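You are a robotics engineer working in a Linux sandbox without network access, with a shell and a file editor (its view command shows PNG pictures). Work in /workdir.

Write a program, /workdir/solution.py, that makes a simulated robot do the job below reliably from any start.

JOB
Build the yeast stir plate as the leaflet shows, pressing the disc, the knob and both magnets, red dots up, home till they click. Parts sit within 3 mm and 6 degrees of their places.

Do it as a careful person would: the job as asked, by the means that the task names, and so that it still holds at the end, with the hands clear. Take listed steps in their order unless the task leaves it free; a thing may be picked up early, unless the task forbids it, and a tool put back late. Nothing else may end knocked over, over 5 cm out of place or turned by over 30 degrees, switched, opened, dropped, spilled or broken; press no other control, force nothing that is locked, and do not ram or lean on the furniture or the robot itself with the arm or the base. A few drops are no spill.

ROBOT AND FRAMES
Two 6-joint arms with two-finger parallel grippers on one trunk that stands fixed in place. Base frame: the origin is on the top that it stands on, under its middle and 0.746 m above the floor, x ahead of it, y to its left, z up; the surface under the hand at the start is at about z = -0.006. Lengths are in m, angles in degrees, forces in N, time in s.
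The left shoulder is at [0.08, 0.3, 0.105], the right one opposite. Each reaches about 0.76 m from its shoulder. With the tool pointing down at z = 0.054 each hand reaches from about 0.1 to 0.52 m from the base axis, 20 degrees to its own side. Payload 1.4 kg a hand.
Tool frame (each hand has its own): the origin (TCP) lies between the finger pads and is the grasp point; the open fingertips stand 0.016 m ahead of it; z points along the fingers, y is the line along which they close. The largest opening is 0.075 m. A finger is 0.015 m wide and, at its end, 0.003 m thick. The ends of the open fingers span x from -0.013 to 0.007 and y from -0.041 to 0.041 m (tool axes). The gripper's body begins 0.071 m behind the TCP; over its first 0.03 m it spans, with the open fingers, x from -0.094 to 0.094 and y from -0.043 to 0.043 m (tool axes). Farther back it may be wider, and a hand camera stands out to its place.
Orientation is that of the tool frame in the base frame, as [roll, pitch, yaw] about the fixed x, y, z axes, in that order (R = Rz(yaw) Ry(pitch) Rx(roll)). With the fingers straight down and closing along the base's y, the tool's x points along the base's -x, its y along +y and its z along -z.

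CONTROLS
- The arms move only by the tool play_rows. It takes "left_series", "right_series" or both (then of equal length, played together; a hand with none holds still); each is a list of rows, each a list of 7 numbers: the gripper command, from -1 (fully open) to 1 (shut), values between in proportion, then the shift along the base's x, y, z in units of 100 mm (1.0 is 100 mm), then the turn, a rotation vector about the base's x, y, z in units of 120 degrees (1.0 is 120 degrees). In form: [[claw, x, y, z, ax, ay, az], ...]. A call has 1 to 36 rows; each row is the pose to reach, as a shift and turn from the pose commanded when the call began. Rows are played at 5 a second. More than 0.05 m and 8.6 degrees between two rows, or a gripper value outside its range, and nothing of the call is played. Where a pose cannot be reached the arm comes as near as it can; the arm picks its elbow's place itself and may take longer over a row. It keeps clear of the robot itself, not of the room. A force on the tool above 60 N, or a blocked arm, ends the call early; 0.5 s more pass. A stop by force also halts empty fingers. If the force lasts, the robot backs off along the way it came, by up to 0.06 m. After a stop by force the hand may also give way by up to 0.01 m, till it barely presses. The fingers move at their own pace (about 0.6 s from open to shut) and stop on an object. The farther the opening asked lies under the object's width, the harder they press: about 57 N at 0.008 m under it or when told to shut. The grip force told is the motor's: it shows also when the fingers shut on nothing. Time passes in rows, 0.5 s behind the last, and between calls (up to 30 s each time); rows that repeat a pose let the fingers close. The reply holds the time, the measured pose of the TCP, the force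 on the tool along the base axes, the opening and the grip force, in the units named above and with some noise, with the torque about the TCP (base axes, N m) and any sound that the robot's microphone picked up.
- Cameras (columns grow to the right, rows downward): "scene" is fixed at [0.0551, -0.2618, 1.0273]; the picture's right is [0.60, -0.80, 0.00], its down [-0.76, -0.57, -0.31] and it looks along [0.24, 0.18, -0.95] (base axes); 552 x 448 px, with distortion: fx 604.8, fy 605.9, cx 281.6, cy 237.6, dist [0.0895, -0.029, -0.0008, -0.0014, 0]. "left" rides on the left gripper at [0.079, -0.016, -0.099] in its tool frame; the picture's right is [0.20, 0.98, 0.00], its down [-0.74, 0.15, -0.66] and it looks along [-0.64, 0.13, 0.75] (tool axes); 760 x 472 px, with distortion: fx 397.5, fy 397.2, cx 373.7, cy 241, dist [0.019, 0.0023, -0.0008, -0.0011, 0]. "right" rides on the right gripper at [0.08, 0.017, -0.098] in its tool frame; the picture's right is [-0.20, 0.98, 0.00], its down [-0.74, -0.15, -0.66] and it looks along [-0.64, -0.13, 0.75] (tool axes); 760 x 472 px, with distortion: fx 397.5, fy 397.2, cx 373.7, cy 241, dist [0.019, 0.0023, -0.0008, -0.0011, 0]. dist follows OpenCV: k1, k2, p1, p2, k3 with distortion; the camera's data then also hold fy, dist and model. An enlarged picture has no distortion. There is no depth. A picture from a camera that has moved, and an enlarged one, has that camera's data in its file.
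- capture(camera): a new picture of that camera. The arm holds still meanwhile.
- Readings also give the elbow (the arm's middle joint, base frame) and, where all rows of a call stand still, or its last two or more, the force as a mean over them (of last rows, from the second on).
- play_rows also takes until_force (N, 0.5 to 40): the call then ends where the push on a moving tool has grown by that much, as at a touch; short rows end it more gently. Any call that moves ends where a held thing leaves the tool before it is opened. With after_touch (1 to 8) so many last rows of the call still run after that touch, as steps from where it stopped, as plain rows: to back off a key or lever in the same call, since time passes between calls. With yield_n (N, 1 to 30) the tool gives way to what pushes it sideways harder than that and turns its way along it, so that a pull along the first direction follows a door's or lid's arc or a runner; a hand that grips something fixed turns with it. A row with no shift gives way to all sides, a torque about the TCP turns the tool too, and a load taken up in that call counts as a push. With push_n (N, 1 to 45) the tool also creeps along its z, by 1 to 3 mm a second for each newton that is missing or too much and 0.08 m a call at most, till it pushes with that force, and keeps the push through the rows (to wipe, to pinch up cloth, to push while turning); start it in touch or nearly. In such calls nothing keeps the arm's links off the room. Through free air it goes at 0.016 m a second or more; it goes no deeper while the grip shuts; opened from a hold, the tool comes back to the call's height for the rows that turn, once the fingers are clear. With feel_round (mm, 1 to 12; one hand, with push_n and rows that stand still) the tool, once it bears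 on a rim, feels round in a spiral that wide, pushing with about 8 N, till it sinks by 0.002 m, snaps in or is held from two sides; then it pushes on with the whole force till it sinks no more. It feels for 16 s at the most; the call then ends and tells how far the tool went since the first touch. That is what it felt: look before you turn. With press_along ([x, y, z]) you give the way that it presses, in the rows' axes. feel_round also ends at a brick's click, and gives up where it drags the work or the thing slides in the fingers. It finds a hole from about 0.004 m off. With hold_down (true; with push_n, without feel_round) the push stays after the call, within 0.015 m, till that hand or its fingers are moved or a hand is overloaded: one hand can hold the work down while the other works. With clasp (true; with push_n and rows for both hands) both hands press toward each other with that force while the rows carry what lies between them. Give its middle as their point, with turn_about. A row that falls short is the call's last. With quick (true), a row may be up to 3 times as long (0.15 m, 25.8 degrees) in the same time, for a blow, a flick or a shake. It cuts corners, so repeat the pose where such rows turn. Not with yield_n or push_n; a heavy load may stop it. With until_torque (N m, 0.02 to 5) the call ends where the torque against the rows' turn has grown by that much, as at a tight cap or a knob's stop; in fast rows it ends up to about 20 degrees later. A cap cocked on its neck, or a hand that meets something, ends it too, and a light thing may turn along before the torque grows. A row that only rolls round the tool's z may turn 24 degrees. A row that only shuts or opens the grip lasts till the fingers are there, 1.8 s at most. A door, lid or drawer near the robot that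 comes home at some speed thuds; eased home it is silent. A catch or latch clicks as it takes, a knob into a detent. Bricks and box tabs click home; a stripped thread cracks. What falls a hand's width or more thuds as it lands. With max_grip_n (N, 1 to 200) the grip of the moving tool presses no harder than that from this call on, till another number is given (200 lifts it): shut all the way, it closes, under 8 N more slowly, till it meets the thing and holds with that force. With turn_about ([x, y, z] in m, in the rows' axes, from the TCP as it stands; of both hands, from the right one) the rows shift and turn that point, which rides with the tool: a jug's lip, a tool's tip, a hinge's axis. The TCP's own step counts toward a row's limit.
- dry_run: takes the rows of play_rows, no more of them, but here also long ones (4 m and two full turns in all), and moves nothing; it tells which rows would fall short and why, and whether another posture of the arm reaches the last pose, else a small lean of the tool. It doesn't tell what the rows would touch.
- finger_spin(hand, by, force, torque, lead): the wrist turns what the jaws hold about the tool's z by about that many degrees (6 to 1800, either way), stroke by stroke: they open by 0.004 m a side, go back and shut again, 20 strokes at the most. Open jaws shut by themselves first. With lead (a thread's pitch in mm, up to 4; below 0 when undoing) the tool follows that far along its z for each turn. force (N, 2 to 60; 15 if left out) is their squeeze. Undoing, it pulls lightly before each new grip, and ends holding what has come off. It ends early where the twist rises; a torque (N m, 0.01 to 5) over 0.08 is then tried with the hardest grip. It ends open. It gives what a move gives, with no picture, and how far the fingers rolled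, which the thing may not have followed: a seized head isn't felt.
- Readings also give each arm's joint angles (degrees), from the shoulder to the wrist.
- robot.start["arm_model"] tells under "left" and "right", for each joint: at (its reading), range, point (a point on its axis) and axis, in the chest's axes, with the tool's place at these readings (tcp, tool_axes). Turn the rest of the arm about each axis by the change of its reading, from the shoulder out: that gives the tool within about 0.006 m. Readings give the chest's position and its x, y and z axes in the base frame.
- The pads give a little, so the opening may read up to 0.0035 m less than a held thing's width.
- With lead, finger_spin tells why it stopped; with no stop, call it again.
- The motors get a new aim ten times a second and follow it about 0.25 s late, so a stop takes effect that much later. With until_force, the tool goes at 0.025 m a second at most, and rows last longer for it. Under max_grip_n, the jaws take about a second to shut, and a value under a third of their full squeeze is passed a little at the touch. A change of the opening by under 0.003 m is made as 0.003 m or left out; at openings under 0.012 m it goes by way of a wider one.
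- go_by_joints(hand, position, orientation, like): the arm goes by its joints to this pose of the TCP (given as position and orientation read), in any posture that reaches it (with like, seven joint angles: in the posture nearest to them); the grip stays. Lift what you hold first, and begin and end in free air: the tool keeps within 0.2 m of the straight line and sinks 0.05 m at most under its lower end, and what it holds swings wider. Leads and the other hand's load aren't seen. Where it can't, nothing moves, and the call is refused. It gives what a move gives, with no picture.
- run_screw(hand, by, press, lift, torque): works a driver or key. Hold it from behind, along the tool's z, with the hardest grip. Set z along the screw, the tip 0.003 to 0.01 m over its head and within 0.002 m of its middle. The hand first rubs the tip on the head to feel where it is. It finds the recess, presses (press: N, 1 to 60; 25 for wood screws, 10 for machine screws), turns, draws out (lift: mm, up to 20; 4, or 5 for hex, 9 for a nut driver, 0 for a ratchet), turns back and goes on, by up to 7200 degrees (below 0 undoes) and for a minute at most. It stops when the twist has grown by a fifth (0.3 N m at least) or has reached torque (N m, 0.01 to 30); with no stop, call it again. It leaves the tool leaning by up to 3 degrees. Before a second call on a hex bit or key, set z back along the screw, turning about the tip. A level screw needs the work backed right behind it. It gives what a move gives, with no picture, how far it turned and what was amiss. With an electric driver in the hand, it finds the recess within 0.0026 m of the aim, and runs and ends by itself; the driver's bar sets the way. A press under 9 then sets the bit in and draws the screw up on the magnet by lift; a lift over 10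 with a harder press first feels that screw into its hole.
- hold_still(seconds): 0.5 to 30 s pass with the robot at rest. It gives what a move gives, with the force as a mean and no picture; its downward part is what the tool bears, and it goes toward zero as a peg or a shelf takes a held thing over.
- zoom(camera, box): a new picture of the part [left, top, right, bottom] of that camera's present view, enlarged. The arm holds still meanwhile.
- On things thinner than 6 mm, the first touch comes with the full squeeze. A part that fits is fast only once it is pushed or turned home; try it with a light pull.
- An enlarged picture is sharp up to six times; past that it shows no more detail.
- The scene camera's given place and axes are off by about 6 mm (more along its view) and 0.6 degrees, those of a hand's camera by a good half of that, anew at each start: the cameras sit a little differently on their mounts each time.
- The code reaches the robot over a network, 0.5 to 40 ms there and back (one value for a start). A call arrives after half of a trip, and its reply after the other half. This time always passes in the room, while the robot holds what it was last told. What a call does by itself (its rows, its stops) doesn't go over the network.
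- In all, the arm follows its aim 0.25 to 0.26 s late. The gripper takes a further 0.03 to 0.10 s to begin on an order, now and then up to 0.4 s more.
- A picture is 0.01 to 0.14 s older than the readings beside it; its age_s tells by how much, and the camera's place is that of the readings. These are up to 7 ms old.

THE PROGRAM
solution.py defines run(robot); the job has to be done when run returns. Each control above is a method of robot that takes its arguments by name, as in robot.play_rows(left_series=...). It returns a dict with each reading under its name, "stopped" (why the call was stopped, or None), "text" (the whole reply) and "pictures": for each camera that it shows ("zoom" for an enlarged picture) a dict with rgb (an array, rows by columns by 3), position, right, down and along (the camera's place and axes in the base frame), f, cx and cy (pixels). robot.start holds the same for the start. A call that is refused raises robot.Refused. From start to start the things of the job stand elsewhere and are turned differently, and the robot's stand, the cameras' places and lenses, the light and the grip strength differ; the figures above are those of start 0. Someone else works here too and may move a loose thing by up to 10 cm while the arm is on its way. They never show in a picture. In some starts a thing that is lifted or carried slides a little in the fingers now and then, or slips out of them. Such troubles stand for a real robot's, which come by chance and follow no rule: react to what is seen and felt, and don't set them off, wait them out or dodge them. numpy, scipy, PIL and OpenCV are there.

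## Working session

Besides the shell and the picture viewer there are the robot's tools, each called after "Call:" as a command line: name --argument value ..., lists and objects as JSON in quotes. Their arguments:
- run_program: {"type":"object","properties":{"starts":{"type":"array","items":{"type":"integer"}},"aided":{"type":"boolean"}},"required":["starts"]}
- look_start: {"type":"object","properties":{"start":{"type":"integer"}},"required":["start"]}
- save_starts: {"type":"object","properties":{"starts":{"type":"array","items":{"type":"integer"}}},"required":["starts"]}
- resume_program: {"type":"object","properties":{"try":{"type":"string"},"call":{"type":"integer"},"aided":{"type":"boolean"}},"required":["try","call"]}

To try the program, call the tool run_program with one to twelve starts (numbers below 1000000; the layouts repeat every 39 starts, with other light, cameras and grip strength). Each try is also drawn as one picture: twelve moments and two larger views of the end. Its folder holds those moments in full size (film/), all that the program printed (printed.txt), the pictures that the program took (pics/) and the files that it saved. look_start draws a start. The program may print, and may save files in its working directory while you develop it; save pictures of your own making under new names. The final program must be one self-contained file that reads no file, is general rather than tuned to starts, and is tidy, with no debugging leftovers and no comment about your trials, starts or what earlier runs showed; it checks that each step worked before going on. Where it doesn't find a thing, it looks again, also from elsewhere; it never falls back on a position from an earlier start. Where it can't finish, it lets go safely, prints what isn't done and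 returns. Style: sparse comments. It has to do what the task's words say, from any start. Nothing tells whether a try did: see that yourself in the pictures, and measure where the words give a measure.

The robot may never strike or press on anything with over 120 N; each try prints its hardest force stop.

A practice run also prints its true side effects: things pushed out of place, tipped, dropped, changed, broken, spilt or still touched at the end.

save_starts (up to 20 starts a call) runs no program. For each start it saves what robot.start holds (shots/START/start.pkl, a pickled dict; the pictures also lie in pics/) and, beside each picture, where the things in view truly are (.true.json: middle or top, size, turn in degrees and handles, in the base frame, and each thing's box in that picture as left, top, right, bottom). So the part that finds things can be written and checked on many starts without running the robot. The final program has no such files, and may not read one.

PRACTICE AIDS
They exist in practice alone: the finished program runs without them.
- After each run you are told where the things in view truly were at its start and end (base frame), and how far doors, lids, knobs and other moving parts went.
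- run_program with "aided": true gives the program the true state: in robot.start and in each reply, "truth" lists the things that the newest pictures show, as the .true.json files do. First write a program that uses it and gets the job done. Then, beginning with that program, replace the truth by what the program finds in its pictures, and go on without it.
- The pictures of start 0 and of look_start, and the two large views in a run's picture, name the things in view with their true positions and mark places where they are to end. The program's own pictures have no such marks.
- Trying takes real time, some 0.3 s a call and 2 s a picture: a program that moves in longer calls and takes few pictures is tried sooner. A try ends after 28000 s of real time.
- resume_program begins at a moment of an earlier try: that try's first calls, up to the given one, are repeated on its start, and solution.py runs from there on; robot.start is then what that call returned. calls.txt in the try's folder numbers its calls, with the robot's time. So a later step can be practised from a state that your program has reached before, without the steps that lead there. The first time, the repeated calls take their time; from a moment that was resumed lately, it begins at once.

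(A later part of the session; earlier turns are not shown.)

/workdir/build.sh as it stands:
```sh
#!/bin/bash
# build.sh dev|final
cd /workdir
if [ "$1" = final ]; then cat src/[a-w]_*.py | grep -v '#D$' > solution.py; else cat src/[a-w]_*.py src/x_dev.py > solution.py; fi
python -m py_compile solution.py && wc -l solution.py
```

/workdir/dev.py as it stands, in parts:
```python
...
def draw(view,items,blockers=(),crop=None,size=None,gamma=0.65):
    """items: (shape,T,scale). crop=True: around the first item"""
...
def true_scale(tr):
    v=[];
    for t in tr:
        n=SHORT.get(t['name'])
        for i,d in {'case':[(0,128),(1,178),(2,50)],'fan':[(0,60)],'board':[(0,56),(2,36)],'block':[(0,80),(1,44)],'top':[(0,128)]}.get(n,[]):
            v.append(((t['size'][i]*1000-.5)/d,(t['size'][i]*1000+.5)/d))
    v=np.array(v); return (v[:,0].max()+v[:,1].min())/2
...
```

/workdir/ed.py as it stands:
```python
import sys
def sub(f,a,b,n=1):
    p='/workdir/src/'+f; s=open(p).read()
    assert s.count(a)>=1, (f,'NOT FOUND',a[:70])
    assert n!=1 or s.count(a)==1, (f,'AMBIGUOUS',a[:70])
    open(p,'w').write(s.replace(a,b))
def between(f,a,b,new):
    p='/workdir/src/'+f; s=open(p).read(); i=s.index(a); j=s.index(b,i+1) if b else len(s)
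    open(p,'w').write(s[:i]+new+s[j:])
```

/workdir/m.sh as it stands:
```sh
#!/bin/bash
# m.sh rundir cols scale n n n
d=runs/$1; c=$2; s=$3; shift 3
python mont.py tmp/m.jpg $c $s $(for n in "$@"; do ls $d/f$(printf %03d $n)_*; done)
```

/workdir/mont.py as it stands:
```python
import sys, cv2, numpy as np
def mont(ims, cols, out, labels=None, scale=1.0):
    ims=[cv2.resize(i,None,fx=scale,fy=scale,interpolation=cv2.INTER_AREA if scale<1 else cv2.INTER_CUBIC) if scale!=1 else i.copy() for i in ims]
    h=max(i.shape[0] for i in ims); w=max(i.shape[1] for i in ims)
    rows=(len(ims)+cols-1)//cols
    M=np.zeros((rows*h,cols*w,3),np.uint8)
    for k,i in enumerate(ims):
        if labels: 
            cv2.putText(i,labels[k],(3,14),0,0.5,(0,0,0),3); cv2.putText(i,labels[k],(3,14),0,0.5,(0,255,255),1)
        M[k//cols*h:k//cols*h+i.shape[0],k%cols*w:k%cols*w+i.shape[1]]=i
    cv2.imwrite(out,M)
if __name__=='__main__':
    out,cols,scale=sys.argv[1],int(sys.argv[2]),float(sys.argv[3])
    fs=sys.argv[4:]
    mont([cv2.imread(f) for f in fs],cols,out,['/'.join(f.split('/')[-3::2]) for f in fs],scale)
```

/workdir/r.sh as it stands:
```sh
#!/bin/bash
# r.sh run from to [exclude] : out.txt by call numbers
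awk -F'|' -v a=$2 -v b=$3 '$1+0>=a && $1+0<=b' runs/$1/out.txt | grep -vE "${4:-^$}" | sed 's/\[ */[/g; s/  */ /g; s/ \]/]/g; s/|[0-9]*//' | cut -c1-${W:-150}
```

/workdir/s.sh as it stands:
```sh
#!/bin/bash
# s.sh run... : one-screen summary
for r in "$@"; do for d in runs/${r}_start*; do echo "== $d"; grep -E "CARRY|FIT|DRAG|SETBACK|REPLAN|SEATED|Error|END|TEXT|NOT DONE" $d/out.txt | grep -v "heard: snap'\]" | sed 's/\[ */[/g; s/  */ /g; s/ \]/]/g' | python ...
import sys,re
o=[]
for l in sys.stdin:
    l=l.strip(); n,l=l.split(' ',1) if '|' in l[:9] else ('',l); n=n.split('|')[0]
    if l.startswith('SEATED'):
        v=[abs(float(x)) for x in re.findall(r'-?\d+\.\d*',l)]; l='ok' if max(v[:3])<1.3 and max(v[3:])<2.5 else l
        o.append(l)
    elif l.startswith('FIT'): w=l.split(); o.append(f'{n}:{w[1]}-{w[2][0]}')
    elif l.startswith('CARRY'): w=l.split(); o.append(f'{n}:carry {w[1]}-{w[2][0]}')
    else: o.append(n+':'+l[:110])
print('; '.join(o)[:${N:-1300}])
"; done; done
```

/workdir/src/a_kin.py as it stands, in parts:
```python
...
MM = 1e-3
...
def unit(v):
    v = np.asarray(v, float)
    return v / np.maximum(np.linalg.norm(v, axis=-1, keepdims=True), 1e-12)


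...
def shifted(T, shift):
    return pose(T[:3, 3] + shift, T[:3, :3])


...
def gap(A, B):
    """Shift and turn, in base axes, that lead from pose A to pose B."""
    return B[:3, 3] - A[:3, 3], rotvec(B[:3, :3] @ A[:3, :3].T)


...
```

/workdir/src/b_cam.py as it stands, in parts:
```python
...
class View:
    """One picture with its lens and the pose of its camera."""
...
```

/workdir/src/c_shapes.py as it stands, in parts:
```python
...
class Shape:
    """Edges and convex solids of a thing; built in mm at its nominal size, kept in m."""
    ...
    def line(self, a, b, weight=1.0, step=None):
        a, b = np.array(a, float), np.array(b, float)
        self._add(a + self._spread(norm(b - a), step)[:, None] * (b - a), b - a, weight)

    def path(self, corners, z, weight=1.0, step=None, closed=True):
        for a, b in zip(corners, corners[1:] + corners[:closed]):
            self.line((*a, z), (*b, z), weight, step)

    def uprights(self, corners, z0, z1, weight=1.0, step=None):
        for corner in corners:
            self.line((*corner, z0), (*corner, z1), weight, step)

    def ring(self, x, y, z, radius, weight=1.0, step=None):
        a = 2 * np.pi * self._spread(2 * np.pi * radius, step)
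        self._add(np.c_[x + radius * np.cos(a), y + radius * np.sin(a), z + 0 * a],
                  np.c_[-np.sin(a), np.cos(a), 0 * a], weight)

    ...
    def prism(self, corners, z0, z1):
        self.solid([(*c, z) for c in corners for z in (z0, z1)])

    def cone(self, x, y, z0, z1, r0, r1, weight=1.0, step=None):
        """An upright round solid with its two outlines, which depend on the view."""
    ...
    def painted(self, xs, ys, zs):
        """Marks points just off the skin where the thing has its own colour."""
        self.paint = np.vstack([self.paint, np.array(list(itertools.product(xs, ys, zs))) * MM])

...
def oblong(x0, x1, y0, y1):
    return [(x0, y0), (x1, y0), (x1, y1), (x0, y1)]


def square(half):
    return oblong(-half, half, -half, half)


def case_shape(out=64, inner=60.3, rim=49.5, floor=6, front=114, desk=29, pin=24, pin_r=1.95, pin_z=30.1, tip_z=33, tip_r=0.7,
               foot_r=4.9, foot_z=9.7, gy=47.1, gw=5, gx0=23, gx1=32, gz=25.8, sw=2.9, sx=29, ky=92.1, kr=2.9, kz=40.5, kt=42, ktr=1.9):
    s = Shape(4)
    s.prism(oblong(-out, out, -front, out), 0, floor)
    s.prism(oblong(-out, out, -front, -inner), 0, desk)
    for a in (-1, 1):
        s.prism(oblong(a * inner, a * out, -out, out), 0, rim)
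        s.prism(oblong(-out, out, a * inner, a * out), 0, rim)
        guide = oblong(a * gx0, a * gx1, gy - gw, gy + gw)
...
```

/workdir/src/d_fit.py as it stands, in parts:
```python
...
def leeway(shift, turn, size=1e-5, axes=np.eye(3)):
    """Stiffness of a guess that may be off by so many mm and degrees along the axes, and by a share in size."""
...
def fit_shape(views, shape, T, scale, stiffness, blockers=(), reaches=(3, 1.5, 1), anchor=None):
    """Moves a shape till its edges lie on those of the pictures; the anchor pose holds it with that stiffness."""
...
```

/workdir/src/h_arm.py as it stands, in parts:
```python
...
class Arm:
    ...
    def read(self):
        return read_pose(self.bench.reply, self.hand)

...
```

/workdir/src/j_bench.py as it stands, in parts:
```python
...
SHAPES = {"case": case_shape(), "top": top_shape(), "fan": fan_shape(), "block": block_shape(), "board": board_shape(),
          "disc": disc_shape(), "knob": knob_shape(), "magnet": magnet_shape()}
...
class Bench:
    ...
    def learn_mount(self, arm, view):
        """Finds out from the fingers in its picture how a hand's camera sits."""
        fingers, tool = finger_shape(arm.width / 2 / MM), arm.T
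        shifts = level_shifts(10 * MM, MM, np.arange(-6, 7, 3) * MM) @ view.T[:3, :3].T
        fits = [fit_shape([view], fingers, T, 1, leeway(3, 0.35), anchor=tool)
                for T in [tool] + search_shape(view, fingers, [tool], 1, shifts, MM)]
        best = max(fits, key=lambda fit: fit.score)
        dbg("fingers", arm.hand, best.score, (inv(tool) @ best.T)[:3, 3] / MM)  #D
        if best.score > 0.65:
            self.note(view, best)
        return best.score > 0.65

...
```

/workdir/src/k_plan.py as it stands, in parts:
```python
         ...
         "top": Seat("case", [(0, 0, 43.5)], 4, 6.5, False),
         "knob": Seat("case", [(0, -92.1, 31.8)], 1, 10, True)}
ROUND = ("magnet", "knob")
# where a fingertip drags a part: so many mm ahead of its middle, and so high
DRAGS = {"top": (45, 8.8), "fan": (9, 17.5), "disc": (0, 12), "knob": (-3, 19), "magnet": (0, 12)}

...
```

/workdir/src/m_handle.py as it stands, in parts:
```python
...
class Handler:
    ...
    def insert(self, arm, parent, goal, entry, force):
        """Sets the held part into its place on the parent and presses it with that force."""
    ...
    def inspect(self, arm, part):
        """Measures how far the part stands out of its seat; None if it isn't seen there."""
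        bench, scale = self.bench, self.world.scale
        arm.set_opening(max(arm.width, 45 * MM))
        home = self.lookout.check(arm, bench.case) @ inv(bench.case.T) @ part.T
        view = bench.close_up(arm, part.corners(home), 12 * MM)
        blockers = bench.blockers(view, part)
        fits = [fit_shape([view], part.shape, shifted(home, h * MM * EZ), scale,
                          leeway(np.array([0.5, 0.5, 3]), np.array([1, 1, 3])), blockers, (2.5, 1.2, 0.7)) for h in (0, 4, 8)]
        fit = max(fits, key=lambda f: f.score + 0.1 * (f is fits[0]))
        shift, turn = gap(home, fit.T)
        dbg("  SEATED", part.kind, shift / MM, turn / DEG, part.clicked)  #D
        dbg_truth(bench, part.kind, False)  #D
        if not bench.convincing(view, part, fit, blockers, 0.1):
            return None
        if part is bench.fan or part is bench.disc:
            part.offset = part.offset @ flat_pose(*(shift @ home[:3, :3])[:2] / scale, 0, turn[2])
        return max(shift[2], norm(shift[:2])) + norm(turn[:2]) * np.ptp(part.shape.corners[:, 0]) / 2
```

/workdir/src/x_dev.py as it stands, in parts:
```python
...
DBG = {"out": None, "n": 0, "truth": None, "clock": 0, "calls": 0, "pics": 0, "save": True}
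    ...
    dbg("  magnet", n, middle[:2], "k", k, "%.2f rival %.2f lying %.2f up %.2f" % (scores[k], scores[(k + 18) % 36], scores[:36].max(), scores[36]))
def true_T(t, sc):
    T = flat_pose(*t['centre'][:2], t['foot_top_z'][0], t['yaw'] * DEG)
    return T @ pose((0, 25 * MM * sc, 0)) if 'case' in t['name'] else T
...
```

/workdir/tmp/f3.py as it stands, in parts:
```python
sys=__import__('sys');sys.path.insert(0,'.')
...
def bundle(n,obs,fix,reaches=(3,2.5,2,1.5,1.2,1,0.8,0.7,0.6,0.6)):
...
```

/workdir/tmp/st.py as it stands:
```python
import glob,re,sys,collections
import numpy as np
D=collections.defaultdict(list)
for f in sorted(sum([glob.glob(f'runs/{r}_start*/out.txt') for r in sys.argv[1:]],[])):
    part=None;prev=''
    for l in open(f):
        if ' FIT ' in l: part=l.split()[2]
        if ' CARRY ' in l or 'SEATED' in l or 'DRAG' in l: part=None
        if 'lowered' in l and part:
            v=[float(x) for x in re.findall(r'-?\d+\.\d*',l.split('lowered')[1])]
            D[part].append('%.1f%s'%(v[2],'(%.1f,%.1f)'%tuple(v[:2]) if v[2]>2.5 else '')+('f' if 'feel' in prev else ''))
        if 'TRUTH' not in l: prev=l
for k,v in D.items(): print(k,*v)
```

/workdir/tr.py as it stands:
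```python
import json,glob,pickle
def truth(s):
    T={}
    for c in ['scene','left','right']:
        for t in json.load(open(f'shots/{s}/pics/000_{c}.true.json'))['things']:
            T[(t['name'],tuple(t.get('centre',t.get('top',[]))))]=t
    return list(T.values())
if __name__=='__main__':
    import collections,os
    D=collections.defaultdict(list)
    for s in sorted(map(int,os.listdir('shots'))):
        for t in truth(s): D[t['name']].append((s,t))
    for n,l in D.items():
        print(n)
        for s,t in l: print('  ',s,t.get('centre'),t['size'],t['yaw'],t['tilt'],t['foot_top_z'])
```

```bash
cd /workdir && ./r.sh 030_start18 604 640 "state|register|low |feel" | head -14; n=$(./r.sh 030_start18 604 640 | grep -oE "(held|fit) f[0-9]+" | tail -3 | grep -oE "[0-9]+" | sed 's/^0*//' | tr '\n' ' '); ./m.sh 030_start18 3 1 $n
```

```text
604 fit f166 knob 0.81 n110 0.976
604 FIT knob left 1.359 12.0
606 fit f167 knob 0.80 n115 1.0
606 pick knob [2.72 -0.54 2.76] [-0. -0. -0.32]
609 fit f168 knob 0.80 n112 0.793
609 pick knob [1.95 -1.18 2.68] [0. -0. -0.25]
615 width 28.3 28.658 [0.05 0.77 0.03]
616 held f169 knob 0.80 n97 [-0.67 -0.61 -0.27] [0.19 -0.68 0.09]
620 held f170 knob 0.82 n101 [-0.01 0.18 0.12] [0.18 0.47 -0.1]
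621 fit f171 case 0.89 n143 1.0
627 held f172 knob 0.82 n100 [-0.02 0.07 -0.03] [-0.04 -0.09 -0.03]
627 fit f173 case 0.83 n55 [0.1 -0.54 -0.1]
627 line [-0.02 -0.54 -14.09] [0.02 0.4 -0.15]
627 TRUTH knob(2.8,-93.6 z43.0 yaw-131 tilt0)
```

View /workdir/tmp/m.jpg

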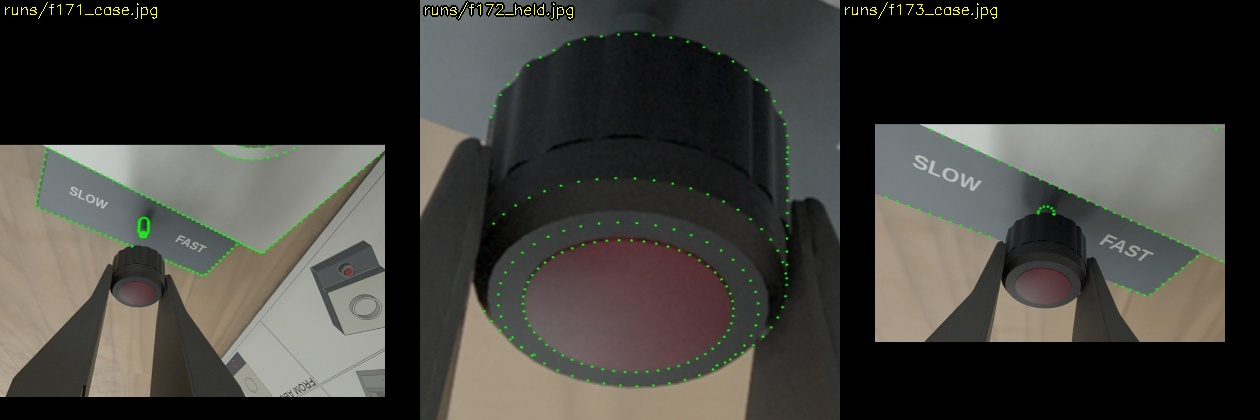

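```bash
cd /workdir && cat > tmp/e1.py <<'EOF'
from ed import *
sub('k_plan.py','"top": (45, 8.8)','"top": (8, 8.8)')
sub('m_handle.py','''        fits = [fit_shape([view], part.shape, shifted(home''','''        dbg_dump(part.kind, view, home, scale, blockers)  #D
        fits = [fit_shape([view], part.shape, shifted(home''')
sub('x_dev.py','def true_T(','''def dbg_dump(kind, view, T, scale, blockers):
    pickle.dump((kind, {k: getattr(view, k) for k in ("rgb", "size", "focal", "centre", "dist", "T")}, T, scale, blockers), open("d%03d_%s.pkl" % (DBG["n"], kind), "wb"))
def true_T(''')
EOF
PYTHONPATH=. python tmp/e1.py && ./build.sh dev
```

```text
2532 solution.py
```

Call:
run_program --starts '[1,3,4,6,9,11]' --aided true

```text
start 1: the program ran to its end; ended at 634 s after 601 calls; force stops 0; side effects: none; picture: runs/031_start1/film.png
truly, at the start (base frame, m): stir plate case middle [0.284, -0.153, 0.017], turned -71.0 degrees; speed board middle [0.296, 0.041, 0.016], turned -96.0 degrees; fan middle [0.184, 0.002, 0.004], turned -22.0 degrees; stir plate top middle [0.434, -0.43, 0.002], turned 99.0 degrees; magnet disc middle [0.408, 0.11, -0.002], turned 103.0 degrees; magnet middle [0.429, -0.246, -0.002], turned 72.0 degrees; magnet middle [0.316, 0.168, -0.002], turned -145.0 degrees; speed knob middle [0.32, -0.362, 0.002], turned 84.0 degrees; slotted block middle [0.296, 0.041, 0.0], turned -96.0 degrees; leaflet middle [0.633, -0.005, 0.128], turned -82.0 degrees; dried wort tub middle [0.605, 0.632, 0.072], turned -84.0 degrees
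truly, at the end (base frame, m): stir plate case middle [0.284, -0.153, 0.017], turned -71.0 degrees; stir plate top middle [0.308, -0.145, 0.046], turned 109.0 degrees; speed knob middle [0.221, -0.174, 0.032], turned -41.0 degrees; slotted block middle [0.295, 0.041, 0.0], turned -96.0 degrees

start 3: the program ran to its end; ended at 632 s after 550 calls; force stops 0; side effects: none; picture: runs/031_start3/film.png
truly, at the start (base frame, m): stir plate case middle [0.178, -0.021, 0.023], turned 101.0 degrees; speed board middle [0.32, 0.152, 0.022], turned -53.0 degrees; fan middle [0.241, 0.294, 0.009], turned -84.0 degrees; stir plate top middle [0.24, -0.249, 0.008], turned -1.0 degrees; magnet disc middle [0.405, 0.35, 0.003], turned -96.0 degrees; magnet middle [0.425, -0.035, 0.003], turned -151.0 degrees; magnet middle [0.393, 0.135, 0.003], turned -41.0 degrees; speed knob middle [0.357, -0.213, 0.007], turned 109.0 degrees; slotted block middle [0.32, 0.152, 0.006], turned -53.0 degrees; leaflet middle [0.625, -0.039, 0.127], turned -87.0 degrees
truly, at the end (base frame, m): stir plate case middle [0.178, -0.021, 0.023], turned 100.0 degrees; stir plate top middle [0.152, -0.027, 0.054], turned 100.0 degrees; speed knob middle [0.247, -0.009, 0.039], turned -146.0 degrees; slotted block middle [0.32, 0.152, 0.006], turned -53.0 degrees

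start 4: the program ran to its end; ended at 561 s after 531 calls; force stops 0; side effects: none; picture: runs/031_start4/film.png
truly, at the start (base frame, m): stir plate case middle [0.282, -0.18, 0.019], turned 35.0 degrees; speed board middle [0.372, 0.045, 0.018], turned -96.0 degrees; fan middle [0.454, -0.047, 0.006], turned -112.0 degrees; stir plate top middle [0.375, -0.409, 0.005], turned 31.0 degrees; magnet disc middle [0.245, 0.153, 0.001], turned 1.0 degrees; magnet middle [0.301, -0.048, 0.001], turned -10.0 degrees; magnet middle [0.474, 0.108, 0.001], turned -32.0 degrees; speed knob middle [0.434, -0.164, 0.004], turned 118.0 degrees; slotted block middle [0.372, 0.045, 0.003], turned -96.0 degrees; leaflet middle [0.621, -0.111, 0.118], turned -88.0 degrees
truly, at the end (base frame, m): stir plate case middle [0.282, -0.18, 0.019], turned 35.0 degrees; speed board middle [0.243, -0.123, 0.018], turned -145.0 degrees; fan middle [0.269, -0.161, 0.016], turned -145.0 degrees; stir plate top middle [0.269, -0.161, 0.047], turned 35.0 degrees; magnet middle [0.28, -0.153, 0.036], turned -41.0 degrees; speed knob middle [0.32, -0.233, 0.034], turned 151.0 degrees; slotted block middle [0.371, 0.045, 0.003], turned -96.0 degrees

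start 6: the program ran to its end; ended at 744 s after 695 calls; force stops 0; side effects: none; picture: runs/031_start6/film.png
truly, at the start (base frame, m): stir plate case middle [0.452, -0.162, 0.014], turned 152.0 degrees; speed board middle [0.374, 0.064, 0.014], turned -43.0 degrees; fan middle [0.173, 0.022, 0.002], turned -131.0 degrees; stir plate top middle [0.59, 0.017, 0.0], turned 98.0 degrees; magnet disc middle [0.287, -0.029, -0.004], turned 35.0 degrees; magnet middle [0.243, 0.12, -0.004], turned 143.0 degrees; magnet middle [0.314, -0.094, -0.004], turned 87.0 degrees; speed knob middle [0.784, -0.123, 0.0], turned -27.0 degrees; leaflet middle [0.51, 0.273, 0.118], turned -22.0 degrees; slotted block middle [0.374, 0.064, -0.002], turned -43.0 degrees
truly, at the end (base frame, m): stir plate case middle [0.452, -0.161, 0.014], turned 152.0 degrees; speed board middle [0.419, -0.221, 0.014], turned -29.0 degrees; stir plate top middle [0.441, -0.181, 0.042], turned -28.0 degrees; magnet disc middle [0.442, -0.182, 0.023], turned 151.0 degrees; magnet middle [0.454, -0.189, 0.031], turned -157.0 degrees; speed knob middle [0.482, -0.105, 0.029], turned 102.0 degrees; leaflet middle [0.51, 0.273, 0.118], turned -22.0 degrees; slotted block middle [0.374, 0.063, -0.002], turned -43.0 degrees; dried wort tub middle [-0.128, 0.451, 0.065], turned -11.0 degrees

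start 9: the program ran to its end; ended at 783 s after 738 calls; force stops 0; side effects: none; picture: runs/031_start9/film.png
truly, at the start (base frame, m): stir plate case middle [0.442, -0.117, 0.02], turned -59.0 degrees; speed board middle [0.267, -0.164, 0.019], turned -58.0 degrees; fan middle [0.293, 0.008, 0.007], turned -44.0 degrees; stir plate top middle [0.454, -0.377, 0.006], turned -25.0 degrees; magnet disc middle [0.202, 0.05, 0.002], turned 147.0 degrees; magnet middle [0.166, -0.028, 0.002], turned 178.0 degrees; magnet middle [0.324, 0.1, 0.002], turned 76.0 degrees; speed knob middle [0.593, -0.252, 0.005], turned -26.0 degrees; slotted block middle [0.267, -0.164, 0.004], turned -58.0 degrees; leaflet middle [0.549, 0.096, 0.131], turned -36.0 degrees
truly, at the end (base frame, m): stir plate case middle [0.4, -0.129, 0.02], turned -79.0 degrees; speed board middle [0.465, -0.115, 0.019], turned 101.0 degrees; fan middle [0.423, -0.124, 0.017], turned -169.0 degrees; stir plate top middle [0.423, -0.124, 0.046], turned -169.0 degrees; speed knob middle [0.339, -0.14, 0.033], turned 30.0 degrees; slotted block middle [0.267, -0.164, 0.004], turned -58.0 degrees; leaflet middle [0.549, 0.096, 0.131], turned -36.0 degrees

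start 11: the program ran to its end; ended at 599 s after 517 calls; force stops 0; side effects: none; picture: runs/031_start11/film.png
truly, at the start (base frame, m): stir plate case middle [0.267, -0.107, 0.02], turned 99.0 degrees; speed board middle [0.376, 0.058, 0.019], turned -60.0 degrees; fan middle [0.263, 0.184, 0.007], turned -1.0 degrees; stir plate top middle [0.395, -0.315, 0.005], turned 67.0 degrees; magnet disc middle [0.461, -0.112, 0.001], turned 49.0 degrees; magnet middle [0.287, 0.003, 0.0], turned 9.0 degrees; magnet middle [0.444, 0.095, 0.0], turned 14.0 degrees; speed knob middle [0.321, -0.469, 0.004], turned 108.0 degrees; slotted block middle [0.376, 0.058, 0.003], turned -60.0 degrees; leaflet middle [0.644, -0.121, 0.133], turned -88.0 degrees; dried wort tub middle [0.622, 0.62, 0.069], turned -84.0 degrees
truly, at the end (base frame, m): stir plate case middle [0.268, -0.106, 0.02], turned 99.0 degrees; stir plate top middle [0.243, -0.11, 0.05], turned 99.0 degrees; speed knob middle [0.335, -0.096, 0.035], turned -174.0 degrees; slotted block middle [0.376, 0.058, 0.003], turned -60.0 degrees
```

```bash
cd /workdir && N=900 ./s.sh 031; python tmp/st.py 031; for d in runs/031_*; do echo -n "$(grep -c 'heard: snap' $d/out.txt) "; done; echo; cat > tmp/k1.py <<'EOF'
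import sys;sys.path.insert(0,'.')
from dev import *
def load(f):
    kind,d,T,sc,bl=pickle.load(open(f,'rb')); v=View.__new__(View); v.__dict__.update(d); return kind,v,T,sc,bl
if __name__=='__main__':
  for kind in ('board','fan','disc','magnet','top','knob'):
    o=[]
    for f in sorted(glob.glob(f'runs/03*/d*_{kind}.pkl')):
        _,v,T,sc,bl=load(f)
        fit=fit_shape([v],SHAPES[kind],T,sc,leeway(5,np.array([0.3,0.3,3])),bl,(2.5,1.2,0.7,0.5))
        ray=unit(T[:3,3]-v.T[:3,3]); s=gap(T,fit.T)[0]/MM; h=unit(ray*[1,1,0])
        o.append('(%.1f,%.1f)'%(s@h,s[2]))
    print(kind,*o)
  mont([draw(load(f)[1],[],[],size=420) if 0 else cv2.resize((255*(load(f)[1].rgb[:,144:616]/255.)**0.5).astype(np.uint8),(420,420)) for f in sorted(glob.glob('runs/03*/d*_knob.pkl'))[:3]],3,'tmp/a.png')
EOF
export OMP_NUM_THREADS=1 OPENBLAS_NUM_THREADS=1; python tmp/k1.py; sed -n '/^def knob_shape/,/^def board/p' src/c_shapes.py; sed -n '/^def bundle/,/^if __name__/p' tmp/f3.py; grep -A12 "^def draw\|^def mont" dev.py | head -30
```

```text
== runs/031_start1
37:board-r; ok; 86:fan-r; ok; 165:disc-l; ok; 258:carry magnet-l; 285:magnet-l; ok; 354:carry magnet-r; 381:carry magnet-r; 409:magnet-r; ok; 455:top-r; ok; 516:knob-r; ok; ok; 601:END cpu 53.715
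== runs/031_start11
37:board-l; ok; 86:fan-l; ok; 137:disc-r; ok; 179:carry magnet-r; 208:carry magnet-r; 234:magnet-r; ok; 285:carry magnet-r; 315:magnet-r; ok; 364:top-r; ok; 427:knob-r; SEATED knob [-0.6 -0.1 1.63] [-0.12 -0.69 -0.02] False; ok; 517:END cpu 58.548
== runs/031_start3
37:board-l; ok; 83:fan-l; ok; 143:disc-l; ok; 195:carry magnet-l; 199:REPLAN the magnet is not where it was; 202:carry magnet-r; 231:magnet-r; ok; 286:carry magnet-l; 316:magnet-r; ok; 361:top-r; ok; 431:knob-r; SEATED knob [-0.38 -0.28 1.78] [0.11 -0.36 0.01] False; SEATED knob [0.61 0.26 1.69] [-0.61 0.26 0.01] True; 550:END cpu 56.716
== runs/031_start4
37:board-r; SEATED board [-0.3 0.38 2.27] [0.1 0.03 0.08] False; SEATED board [-0.23 0.34 2.59] [0.24 0.15 -0.02] False; 128:fan-r; ok; 207:disc-r; ok; 247:carry magnet-l; 277:magnet-r; ok; 322:carry magnet-r; 357:carry magnet-r; 388:magnet-r; ok; 432:top-r; ok; 474:knob-r; ok; 531:END cpu 49.781
== runs/031_start6
37:board-r; ok; 85:fan-r; ok; 137:disc-r; ok; 185:carry magnet-l; 211:magnet-r; ok; 277:carry magnet-r; 318:carry magnet-r; 346:magnet-r; ok; 417:carry top-l; 457:top-r; ok; 509:DRAG knob right 7.364 [-0.12 -0.03 0.]; 541:carry knob-r; 570:knob-r; ok; ok; 695:END cpu 59.768
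== runs/031_start9
39:carry case-r; 74:board-r; ok; 165:fan-r; ok; 222:disc-r; ok; 284:carry magnet-l; 317:carry magnet-r; 347:magnet-r; ok; 433:carry magnet-l; 469:magnet-r; ok; 552:top-r; ok; 615:knob-r; ok; ok; 738:END cpu 57.374
board -0.1 -1.1 -1.0 20.7(0.2,0.6) 1.5 -0.4 -0.5
fan 0.3 -0.2 0.0 -0.6 -0.5 -0.2
disc -0.9 0.7 -0.2 -0.3 -0.3 -0.6
magnet -0.9 -0.4 -1.2 3.9(0.0,0.7) -1.3 -0.9 0.3 -0.8 -1.7 -1.3 -1.5 -0.8 -0.9
top 1.1 1.3 1.1 1.0 0.8 0.5
knob 1.0 2.5(-0.9,0.9) 1.9 1.5 0.3 10.1(0.6,0.2) 0.5
4 4 4 4 4 4 
board (-0.5,1.7) (-0.7,0.7) (-1.3,1.6) (-2.2,5.1) (-1.0,5.1) (-2.6,3.9) (-1.6,2.9)
fan (-0.2,0.2) (-0.2,0.2) (0.0,0.2) (0.0,0.2) (0.1,0.1) (0.3,-0.2)
disc (-0.3,0.1) (-0.2,0.4) (-0.6,0.6) (-0.2,0.2) (-0.1,0.3) (-0.2,0.1)
magnet (0.5,-0.2) (-0.3,0.3) (-0.9,0.8) (-0.3,0.9) (-0.6,1.1) (-0.6,1.1) (0.1,0.0) (-0.1,0.2) (-0.2,0.5) (0.2,-0.0) (-0.1,-0.0) (-0.1,0.2)
top (0.1,-0.1) (-0.0,0.0) (-0.1,0.2) (-0.0,0.1) (-0.4,0.4) (-0.0,0.0)
knob (-0.6,1.4) (-0.6,1.1) (-1.3,2.5) (-1.1,1.5) (-0.9,2.4) (-1.2,2.4) (-1.6,1.6) (-1.8,2.1) (-1.0,1.6) (-2.2,1.8) (-1.2,1.5)
def knob_shape(r=13.8, side=16.5, top=19, top_r=11, cap=8.9, r1=13.4):
    s = Shape(1.5)
    s.cone(0, 0, 0, side, r, r1)
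    s.cone(0, 0, side, top, r1, top_r, 0)
    s.ring(0, 0, 0, r, 0.5)
    s.ring(0, 0, side, r1, 0.5)
    s.ring(0, 0, top, top_r, 0.5)
    s.ring(0, 0, top, cap, step=1)
    s.painted((-5, 0, 5), (-5, 0, 5), (top,))
    return s


MAGNET_RADIUS, MAGNET_HEIGHT, DOT_RADIUS = 6 * MM, 15 * MM, 4.5 * MM


def magnet_shape():
    s = Shape(1)
    s.cone(0, 0, 0.55, 14.4, 6, 6)
    s.cone(0, 0, 0, 15, 5.5, 5.5, 0)
    for z, radius in ((0, 5.5), (0.55, 6), (14.4, 6), (15, 5.5)):
        s.ring(0, 0, z, radius, 0.5)
    s.ring(0, 0, 15, DOT_RADIUS / MM, step=0.5)
    s.painted((-2, 0, 2), (-2, 0, 2), (15,))
    return s


def board_shape(half=28, t=0.8, top=36, c0=4.1, c1=14, z0=9.4, z1=19, ct=2.4):
def bundle(n,obs,fix,reaches=(3,2.5,2,1.5,1.2,1,0.8,0.7,0.6,0.6)):
    fn=globals()[n+'_shape']; par={k:float(v.default) for k,v in inspect.signature(fn).parameters.items()}
    keys=[k for k in par if k not in fix]
    for reach in reaches:
        sh=fn(**par); alt=[]
        for k in keys:
            for eps in (1e-3,-1e-3):
                a=fn(**{**par,k:par[k]+eps})
                if len(a.samples)==len(sh.samples): break
            a.solids=[]
            alt.append((a,eps) if len(a.samples)==len(sh.samples) else (sh,1))
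        H=np.eye(len(keys))*1.0;g=np.zeros(len(keys));scs=[]
        for o in obs:
            if not isinstance(o[1],View): o[1]=View(o[1])
            _,V,T,sc,B=o
            f=fit_shape([V],sh,T,sc,leeway(10,3),B,reaches=(reach,)); o[2]=T=f.T; scs.append(f.score)
            J,off,st,w,noise,rp=edge_equations(V,sh,T,sc,B,reach)
            idx=visible_edges(V,sh,T,sc,B)[3]; eye=apply(inv(T),V.T[:3,3])/sc
            p0=sh.seen_from(eye)[0][idx]
            Jp=np.stack([(((a.seen_from(eye)[0][idx]-p0)/eps*sc)@T[:3,:3].T*J[:,:3]).sum(1) for a,eps in alt],1)
            sig=np.maximum(0.35*rp,noise); b=st*np.exp(-.5*(off/sig[:,None])**2); tot=b.sum(1); aim=(b*off).sum(1)/(tot+1e-9); tr=w*tot/(tot+.25)/sig**2
            A=np.c_[J[:,:6],Jp]; HH=A.T@(A*tr[:,None]); gg=A.T@(tr*aim)
            K=np.linalg.inv(HH[:6,:6]+leeway(10,3)[:6,:6])
            H+=HH[6:,6:]-HH[6:,:6]@K@HH[:6,6:]; g+=gg[6:]-HH[6:,:6]@K@gg[:6]
        d=np.linalg.solve(H,g)
        for k,x in zip(keys,d): par[k]+=x
    print(n,', '.join(f'{k}={v:.2f}' for k,v in par.items()),np.array(scs))
    return fn(**par)
if __name__=='__main__':
def draw(view,items,blockers=(),crop=None,size=None,gamma=0.65):
    """items: (shape,T,scale). crop=True: around the first item"""
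    im=(255*(view.rgb[...,::-1]/255.)**gamma).astype(np.uint8)
    x0=y0=0;k=1.0
    if crop:
        uv=view.project(apply(items[0][1],items[0][0].corners*items[0][2]))
        uv=np.clip(uv,0,view.size)
        c=(uv.min(0)+uv.max(0))/2;h=max((uv.max(0)-uv.min(0)).max()/2*crop,10)
        x0,y0=c-h;k=size/(2*h)
        im=cv2.warpAffine(im,np.array([[k,0,-k*x0],[0,k,-k*y0]]),(size,size),flags=cv2.INTER_CUBIC)
    im=np.ascontiguousarray(im)
    for j,(shape,T,scale) in enumerate(items):
        p=visible_edges(view,shape,T,scale,blockers)[0]
```

View /workdir/tmp/a.png

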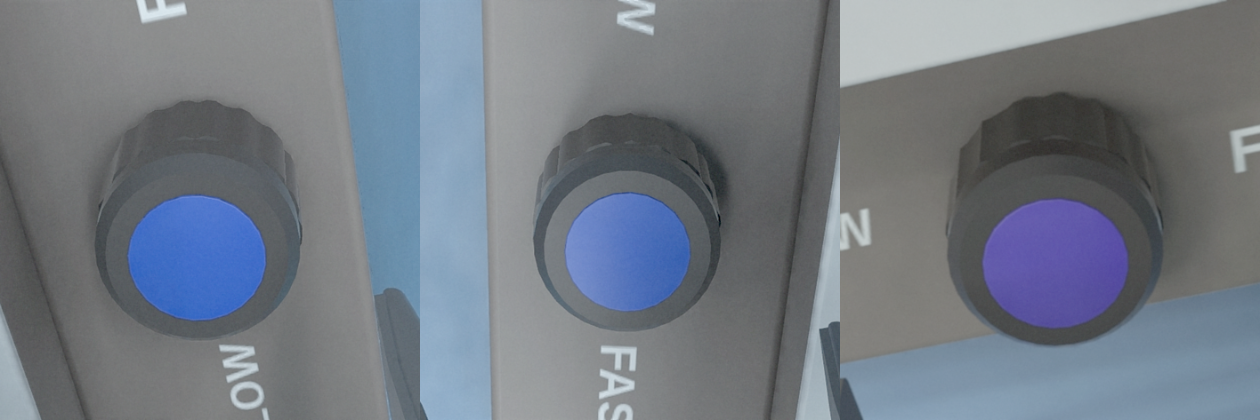

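```bash
cd /workdir && export OMP_NUM_THREADS=1 OPENBLAS_NUM_THREADS=1; cat > tmp/k2.py <<'EOF'
import sys;sys.path.insert(0,'.');sys.path.insert(0,'tmp')
from k1 import *
import inspect
src=open('tmp/f3.py').read()
src=src[src.index('def bundle'):src.index("if __name__")].replace('_,V,T,sc,B=o','_,V,T,sc,B,home=o').replace('leeway(10,3),B,reaches=(reach,)','LW,B,reaches=(reach,),anchor=home').replace('leeway(10,3)','LW')
exec(src)
def knob_shape(r=13.8, z0=0, fl=13, side=16.5, top=19, top_r=12, cap=9, r1=13.8, capz=19):
    s = Shape(1.5)
    s.cone(0, 0, z0, side, r, r1)
    s.cone(0, 0, side, top, r1, top_r, 0)
    s.ring(0, 0, z0, r, 0.5)
    s.ring(0, 0, side, r1, 0.5)
    s.ring(0, 0, top, top_r, 0.5)
    s.ring(0, 0, capz, cap, step=1)
    return s
for kind,fix in (('knob',['fl']),('board',[])):
    LW=leeway(0.4,np.array([0.3,0.3,1]))
    OBS=[[*load(f)] for f in sorted(glob.glob(f'runs/03*/d*_{kind}.pkl'))]
    for o in OBS: o.append(o[2].copy())
    sh=bundle(kind,OBS,fix,(1.5,1.2,1,0.8,0.7,0.6,0.6,0.5,0.5))
    o=[]
    for _,v,T,sc,bl,home in OBS:
        fit=fit_shape([v],sh,home,sc,leeway(5,np.array([0.3,0.3,3])),bl,(2.5,1.2,0.7,0.5))
        ray=unit(T[:3,3]-v.T[:3,3]); s=gap(home,fit.T)[0]/MM; h=unit(ray*[1,1,0]); o.append('(%.1f,%.1f)'%(s@h,s[2]))
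    print(*o)
mont([draw(o[1],[(sh,o[2],o[3])],o[4],crop=1.1,size=420) for o in OBS[1:7:2]],3,'tmp/a.png')
import tr
for n in ('speed knob','speed board'):
    print(n,np.mean([np.array(t['size'])/true_scale(T) for s in list(range(20))+list(range(39,59)) for T in [tr.truth(s)] for t in T if t['name']==n and any('case' in x['name'] for x in T)],axis=0)/MM)
EOF
python tmp/k2.py
```

```text
knob r=13.90, z0=-0.44, fl=13.00, side=16.57, top=18.70, top_r=11.98, cap=9.01, r1=13.56, capz=19.03 [0.94 0.91 0.91 0.91 0.92 0.91 0.93 0.9  0.92 0.94 0.96]
(0.3,-0.3) (0.1,-0.8) (-0.4,0.8) (-0.2,-0.6) (0.1,0.4) (-0.4,0.5) (-0.7,-0.0) (-0.6,0.5) (-0.1,-0.5) (-0.7,0.4) (-0.1,-0.3)
board half=28.12, t=0.89, top=35.74, c0=4.37, c1=13.73, z0=9.40, z1=19.35, ct=2.89 [0.93 0.88 0.9  0.94 0.91 0.87 0.86]
(0.1,0.4) (0.3,-0.3) (-0.5,0.3) (1.2,0.1) (1.4,-0.5) (-0.7,-0.1) (-0.3,-0.4)
speed knob [28.03 28.03 18.98]
speed board [56.06  6.04 35.99]
```

View /workdir/tmp/a.png

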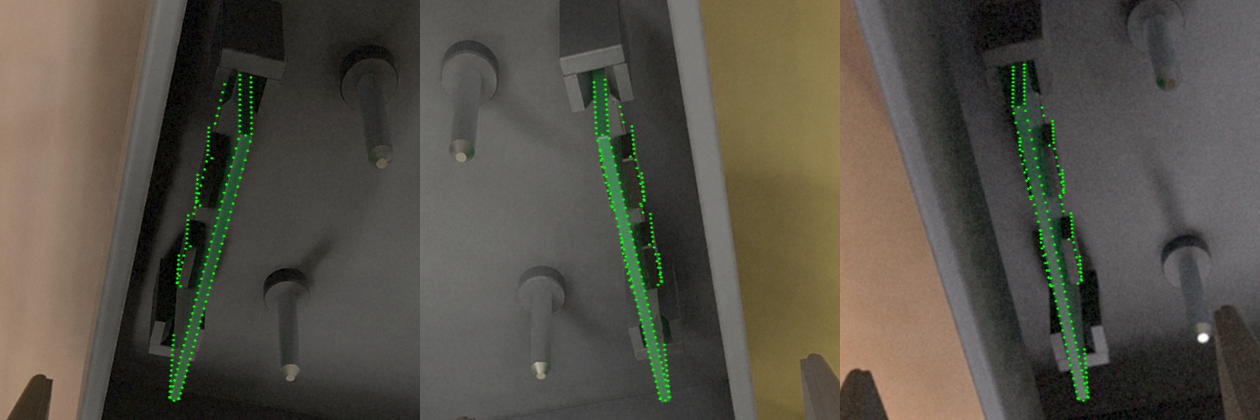

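```bash
cd /workdir && sed -n '108,126p' src/c_shapes.py && cp src/c_shapes.py tmp/c_shapes_tunable.py && cat > tmp/e1.py <<'EOF'
from ed import *
between('c_shapes.py','def case_shape(',None,'''def case_shape():
    out, inner, rim, floor, front, console = 64, 60.3, 49.5, 6, 114, 29
    s = Shape(4)
    s.prism(oblong(-out, out, -front, out), 0, floor)
    s.prism(oblong(-out, out, -front, -inner), 0, console)
    for a in (-1, 1):
        s.prism(oblong(a * inner, a * out, -out, out), 0, rim)
        s.prism(oblong(-out, out, a * inner, a * out), 0, rim)
        guide = oblong(a * 23, a * 32, 42.1, 52.1)
        s.prism(guide, 0, 25.8)
        s.path(guide + oblong(a * 23, a * 29, 50, 44.2), 25.8, step=2)
        s.uprights(guide, floor, 25.8, step=3)
    s.path(square(out), rim)
    s.path(square(inner), rim)
    s.path(square(inner), floor, 0.5, 6)
    s.uprights(square(inner), floor, rim, 0.5, 6)
    s.path(oblong(-out, out, -front, out), 0, 0.5)
    s.path([(-out, -out), (-out, -front), (out, -front), (out, -out)], console)
    s.uprights([(-out, out), (out, out)], 0, rim)
    s.uprights([(-out, -out), (out, -out)], console, rim)
    s.uprights([(-out, -front), (out, -front)], 0, console)
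    for x, y in square(24):  # the fan's pins
        s.cone(x, y, 0, 9.7, 4.9, 4.9, 0)
        s.ring(x, y, 9.7, 4.9, 0.5, 3)
        s.ring(x, y, floor, 4.9, 0.5, 3)
        s.cone(x, y, 9.7, 30.1, 1.95, 1.95, step=2.5)
        s.cone(x, y, 30.1, 33, 1.95, 0.7, step=1.5)
    s.cone(0, -92.1, console, 40.5, 2.9, 2.9, step=1.5)  # the knob's shaft
    s.cone(0, -92.1, 40.5, 42, 2.9, 1.9, step=1)
    s.ring(0, -92.1, 42, 1.9, step=1)
    s.ring(0, -92.1, console, 2.9, step=1.5)
    s.painted((-50, -12, 12, 50), (-106, -75, -40, 0, 35), (floor + 1, console + 1))
    return s


def fan_shape():
    half, top, hub = 30, 18, 17.5
    s = Shape(2)
    s.prism(square(half), 0, top)
    s.path(square(half), top)
    s.path(square(half), 0, 0.6)
    s.uprights(square(half), 0, top)
    for x, y in square(24):
        s.ring(x, y, top, 2.7, step=1.2)
    s.ring(0, 0, top, 28.2, 0.7, 3)
    s.cone(0, 0, 0, hub, 12.8, 12.8, 0)
    s.ring(0, 0, hub, 12.8, 0.4, 3)
    s.cone(0, 0, hub, 21.8, 2.5, 2.5, step=1)
    s.cone(0, 0, 21.8, 23.5, 2.5, 1.5, step=1)
    s.ring(0, 0, 23.5, 1.5, step=1)
    s.painted((-27, -9, 9, 27), (-27, -9, 9, 27), (top,))
    return s


def disc_shape():
    radius, top = 24, 12
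    s = Shape(2)
    s.cone(0, 0, 0, top, radius, radius)
    s.ring(0, 0, 0, radius, 0.7)
    s.ring(0, 0, top, radius)
    for a in (-1, 1):
        s.ring(a * 14.5, 0, top, 6.25, step=1.2)
    s.painted((-6, 0, 6), (-18, -9, 0, 9, 18), (top,))
    return s


def top_shape():
    half, under, face, top, ring = 64, 6.5, 8.8, 20, 28.9
    s = Shape(3)
    s.prism(square(half), under, face)
    s.path(square(half), face)
    s.path(square(half), under, 0.4, 6)
    s.cone(0, 0, face, top, ring, ring, 0.5)
    s.ring(0, 0, top, ring)
    s.ring(0, 0, top, 24.8)
    s.ring(0, 0, face, ring, 0.5)
    s.prism(square(59.5), 0, under)
    s.painted((-55, -35, 35, 55), (-55, -20, 20, 55), (face,))
    return s


def knob_shape():
    shoulder, top = 16.9, 19
    s = Shape(1.5)
    s.cone(0, 0, 0, shoulder, 13.9, 13.55)
    s.cone(0, 0, shoulder, top, 13.55, 12, 0)
    for z, radius in ((0, 13.9), (shoulder, 13.55), (top, 12)):
        s.ring(0, 0, z, radius, 0.5)
    s.ring(0, 0, 19.35, 9, step=1)
    s.painted((-5, 0, 5), (-5, 0, 5), (top,))
    return s


MAGNET_RADIUS, MAGNET_HEIGHT, DOT_RADIUS = 6 * MM, 15 * MM, 4.5 * MM


def magnet_shape():
    s = Shape(1)
    s.cone(0, 0, 0.55, 14.4, 6, 6)
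    s.cone(0, 0, 0, 15, 5.5, 5.5, 0)
    for z, radius in ((0, 5.5), (0.55, 6), (14.4, 6), (15, 5.5)):
        s.ring(0, 0, z, radius, 0.5)
    s.ring(0, 0, 15, DOT_RADIUS / MM, step=0.5)
    s.painted((-2, 0, 2), (-2, 0, 2), (15,))
    return s


def board_shape():
    sheet, top = oblong(-28.1, 28.1, -0.9, 0.9), 35.9
    s = Shape(1.5)
    s.prism(sheet, 0, top)
    s.uprights(sheet, 0, top)
    for z in (0, top):
        s.path(sheet, z)
    for a in (-1, 1):
        chip = oblong(a * 4.3, a * 13.8, -2.9, 2.9)
        s.prism(chip, 9.5, 19.4)
        s.uprights(chip, 9.5, 19.4, 0.5)
        s.path(chip, 19.4, 0.5)
    s.painted((-24, -12, 0, 12, 24), (-0.9, 0.9), (24, 30, 35))
    return s


def block_shape():
    plate, foot, top = oblong(-40, 40, -22, 22), 5.8, 16
    s = Shape(3)
    s.prism(plate, 0, foot)
    s.path(plate, 0, 0.5)
    s.path(plate, foot)
    s.path(oblong(-40, 40, -11.7, 11.7), foot, 0.5)
    s.uprights(oblong(-40, 40, -11.7, 11.7), foot, top, 0.5)
    for a in (-1, 1):
        cheek = oblong(-40, 40, a * 1.4, a * 11.7)
        s.prism(cheek, 0, top)
        s.path(cheek, top)
    return s


def finger_shape(opening):
    s = Shape(1.5)
    for a in (-1, 1):
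        def at(x, y, z):
            return x, a * (opening / 2 / MM + y), z
        s.line(at(4.8, 0.3, 16.4), at(-5.3, 0.3, 16.4), 2)
        s.line(at(-7.3, 0.3, 15.4), at(-37.7, 1.1, -22), 1, 2.5)
        s.line(at(6.8, 2.75, 14.4), at(6.8, 5.9, -3), 2)
        s.line(at(6.8, 5.3, -5), at(7, 13.7, -28), 1, 2.5)
        s.line(at(6.2, 0.9, 15.8), at(6.2, 2.1, 15.8), 4, 0.4)
        s.corners = np.vstack([s.corners, np.array([at(6.8, 0, 16.4), at(-37.7, 1.1, -22), at(6.8, 13.7, -28)]) * MM])
    return s


def stand_shape():
    s = Shape(5)
    for a in (-1, 1):
        plate = oblong(15, 105, a * 190, a * 410)
        s.prism(plate, -3, 0)
        s.path(plate, 0)
        s.cone(60, a * 300, 0, 130, 40, 60, 0)
    s.ring(0, 0, 3.6, 52, step=3)
    s.cone(0, 0, 0, 30, 47, 47, 0)
    s.cone(0, 0, 30, 600, 22, 22, 0)
    return s
''')
sub('j_bench.py','finger_shape(arm.width / 2 / MM)','finger_shape(arm.width)')
sub('l_look.py','finger_shape(arm.width / 2 / MM)','finger_shape(arm.width)')
sub('k_plan.py','(0, -92.1, 31.8)], 1, 10,','(0, -92.1, 31.5)], 1, 10.5,')
EOF
PYTHONPATH=. python tmp/e1.py && ./build.sh dev; ls tmp | grep -i leaf; ls runs/001_*/ runs/001_*/pics | head -30
```

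```text
        points, tangents = points + radius * outward, unit(tangents + flare * outward)
        seen = (np.abs(lean[:, 0]) < 0.9) & ~hidden(self.solids, points, eye)
        seen &= np.abs((unit(eye - points) * tangents).sum(1)) < 0.97
        return points, tangents, self.samples[:, 6], seen


def oblong(x0, x1, y0, y1):
    return [(x0, y0), (x1, y0), (x1, y1), (x0, y1)]


def square(half):
    return oblong(-half, half, -half, half)


def case_shape(out=64, inner=60.3, rim=49.5, floor=6, front=114, desk=29, pin=24, pin_r=1.95, pin_z=30.1, tip_z=33, tip_r=0.7,
               foot_r=4.9, foot_z=9.7, gy=47.1, gw=5, gx0=23, gx1=32, gz=25.8, sw=2.9, sx=29, ky=92.1, kr=2.9, kz=40.5, kt=42, ktr=1.9):
    s = Shape(4)
    s.prism(oblong(-out, out, -front, out), 0, floor)
    s.prism(oblong(-out, out, -front, -inner), 0, desk)
2538 solution.py
runs/001_start0/:
calls.txt
film
film.png
pics
printed.txt
solution.py

runs/001_start0/pics:
000_left.json
000_left.png
000_right.json
000_right.png
000_scene.json
000_scene.png
001_zoom.json
001_zoom.png
002_zoom.json
002_zoom.png
003_zoom.json
003_zoom.png
004_zoom.json
004_zoom.png
005_zoom.json
005_zoom.png
006_zoom.json
006_zoom.png
007_zoom.json
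007_zoom.png
008_zoom.json
```

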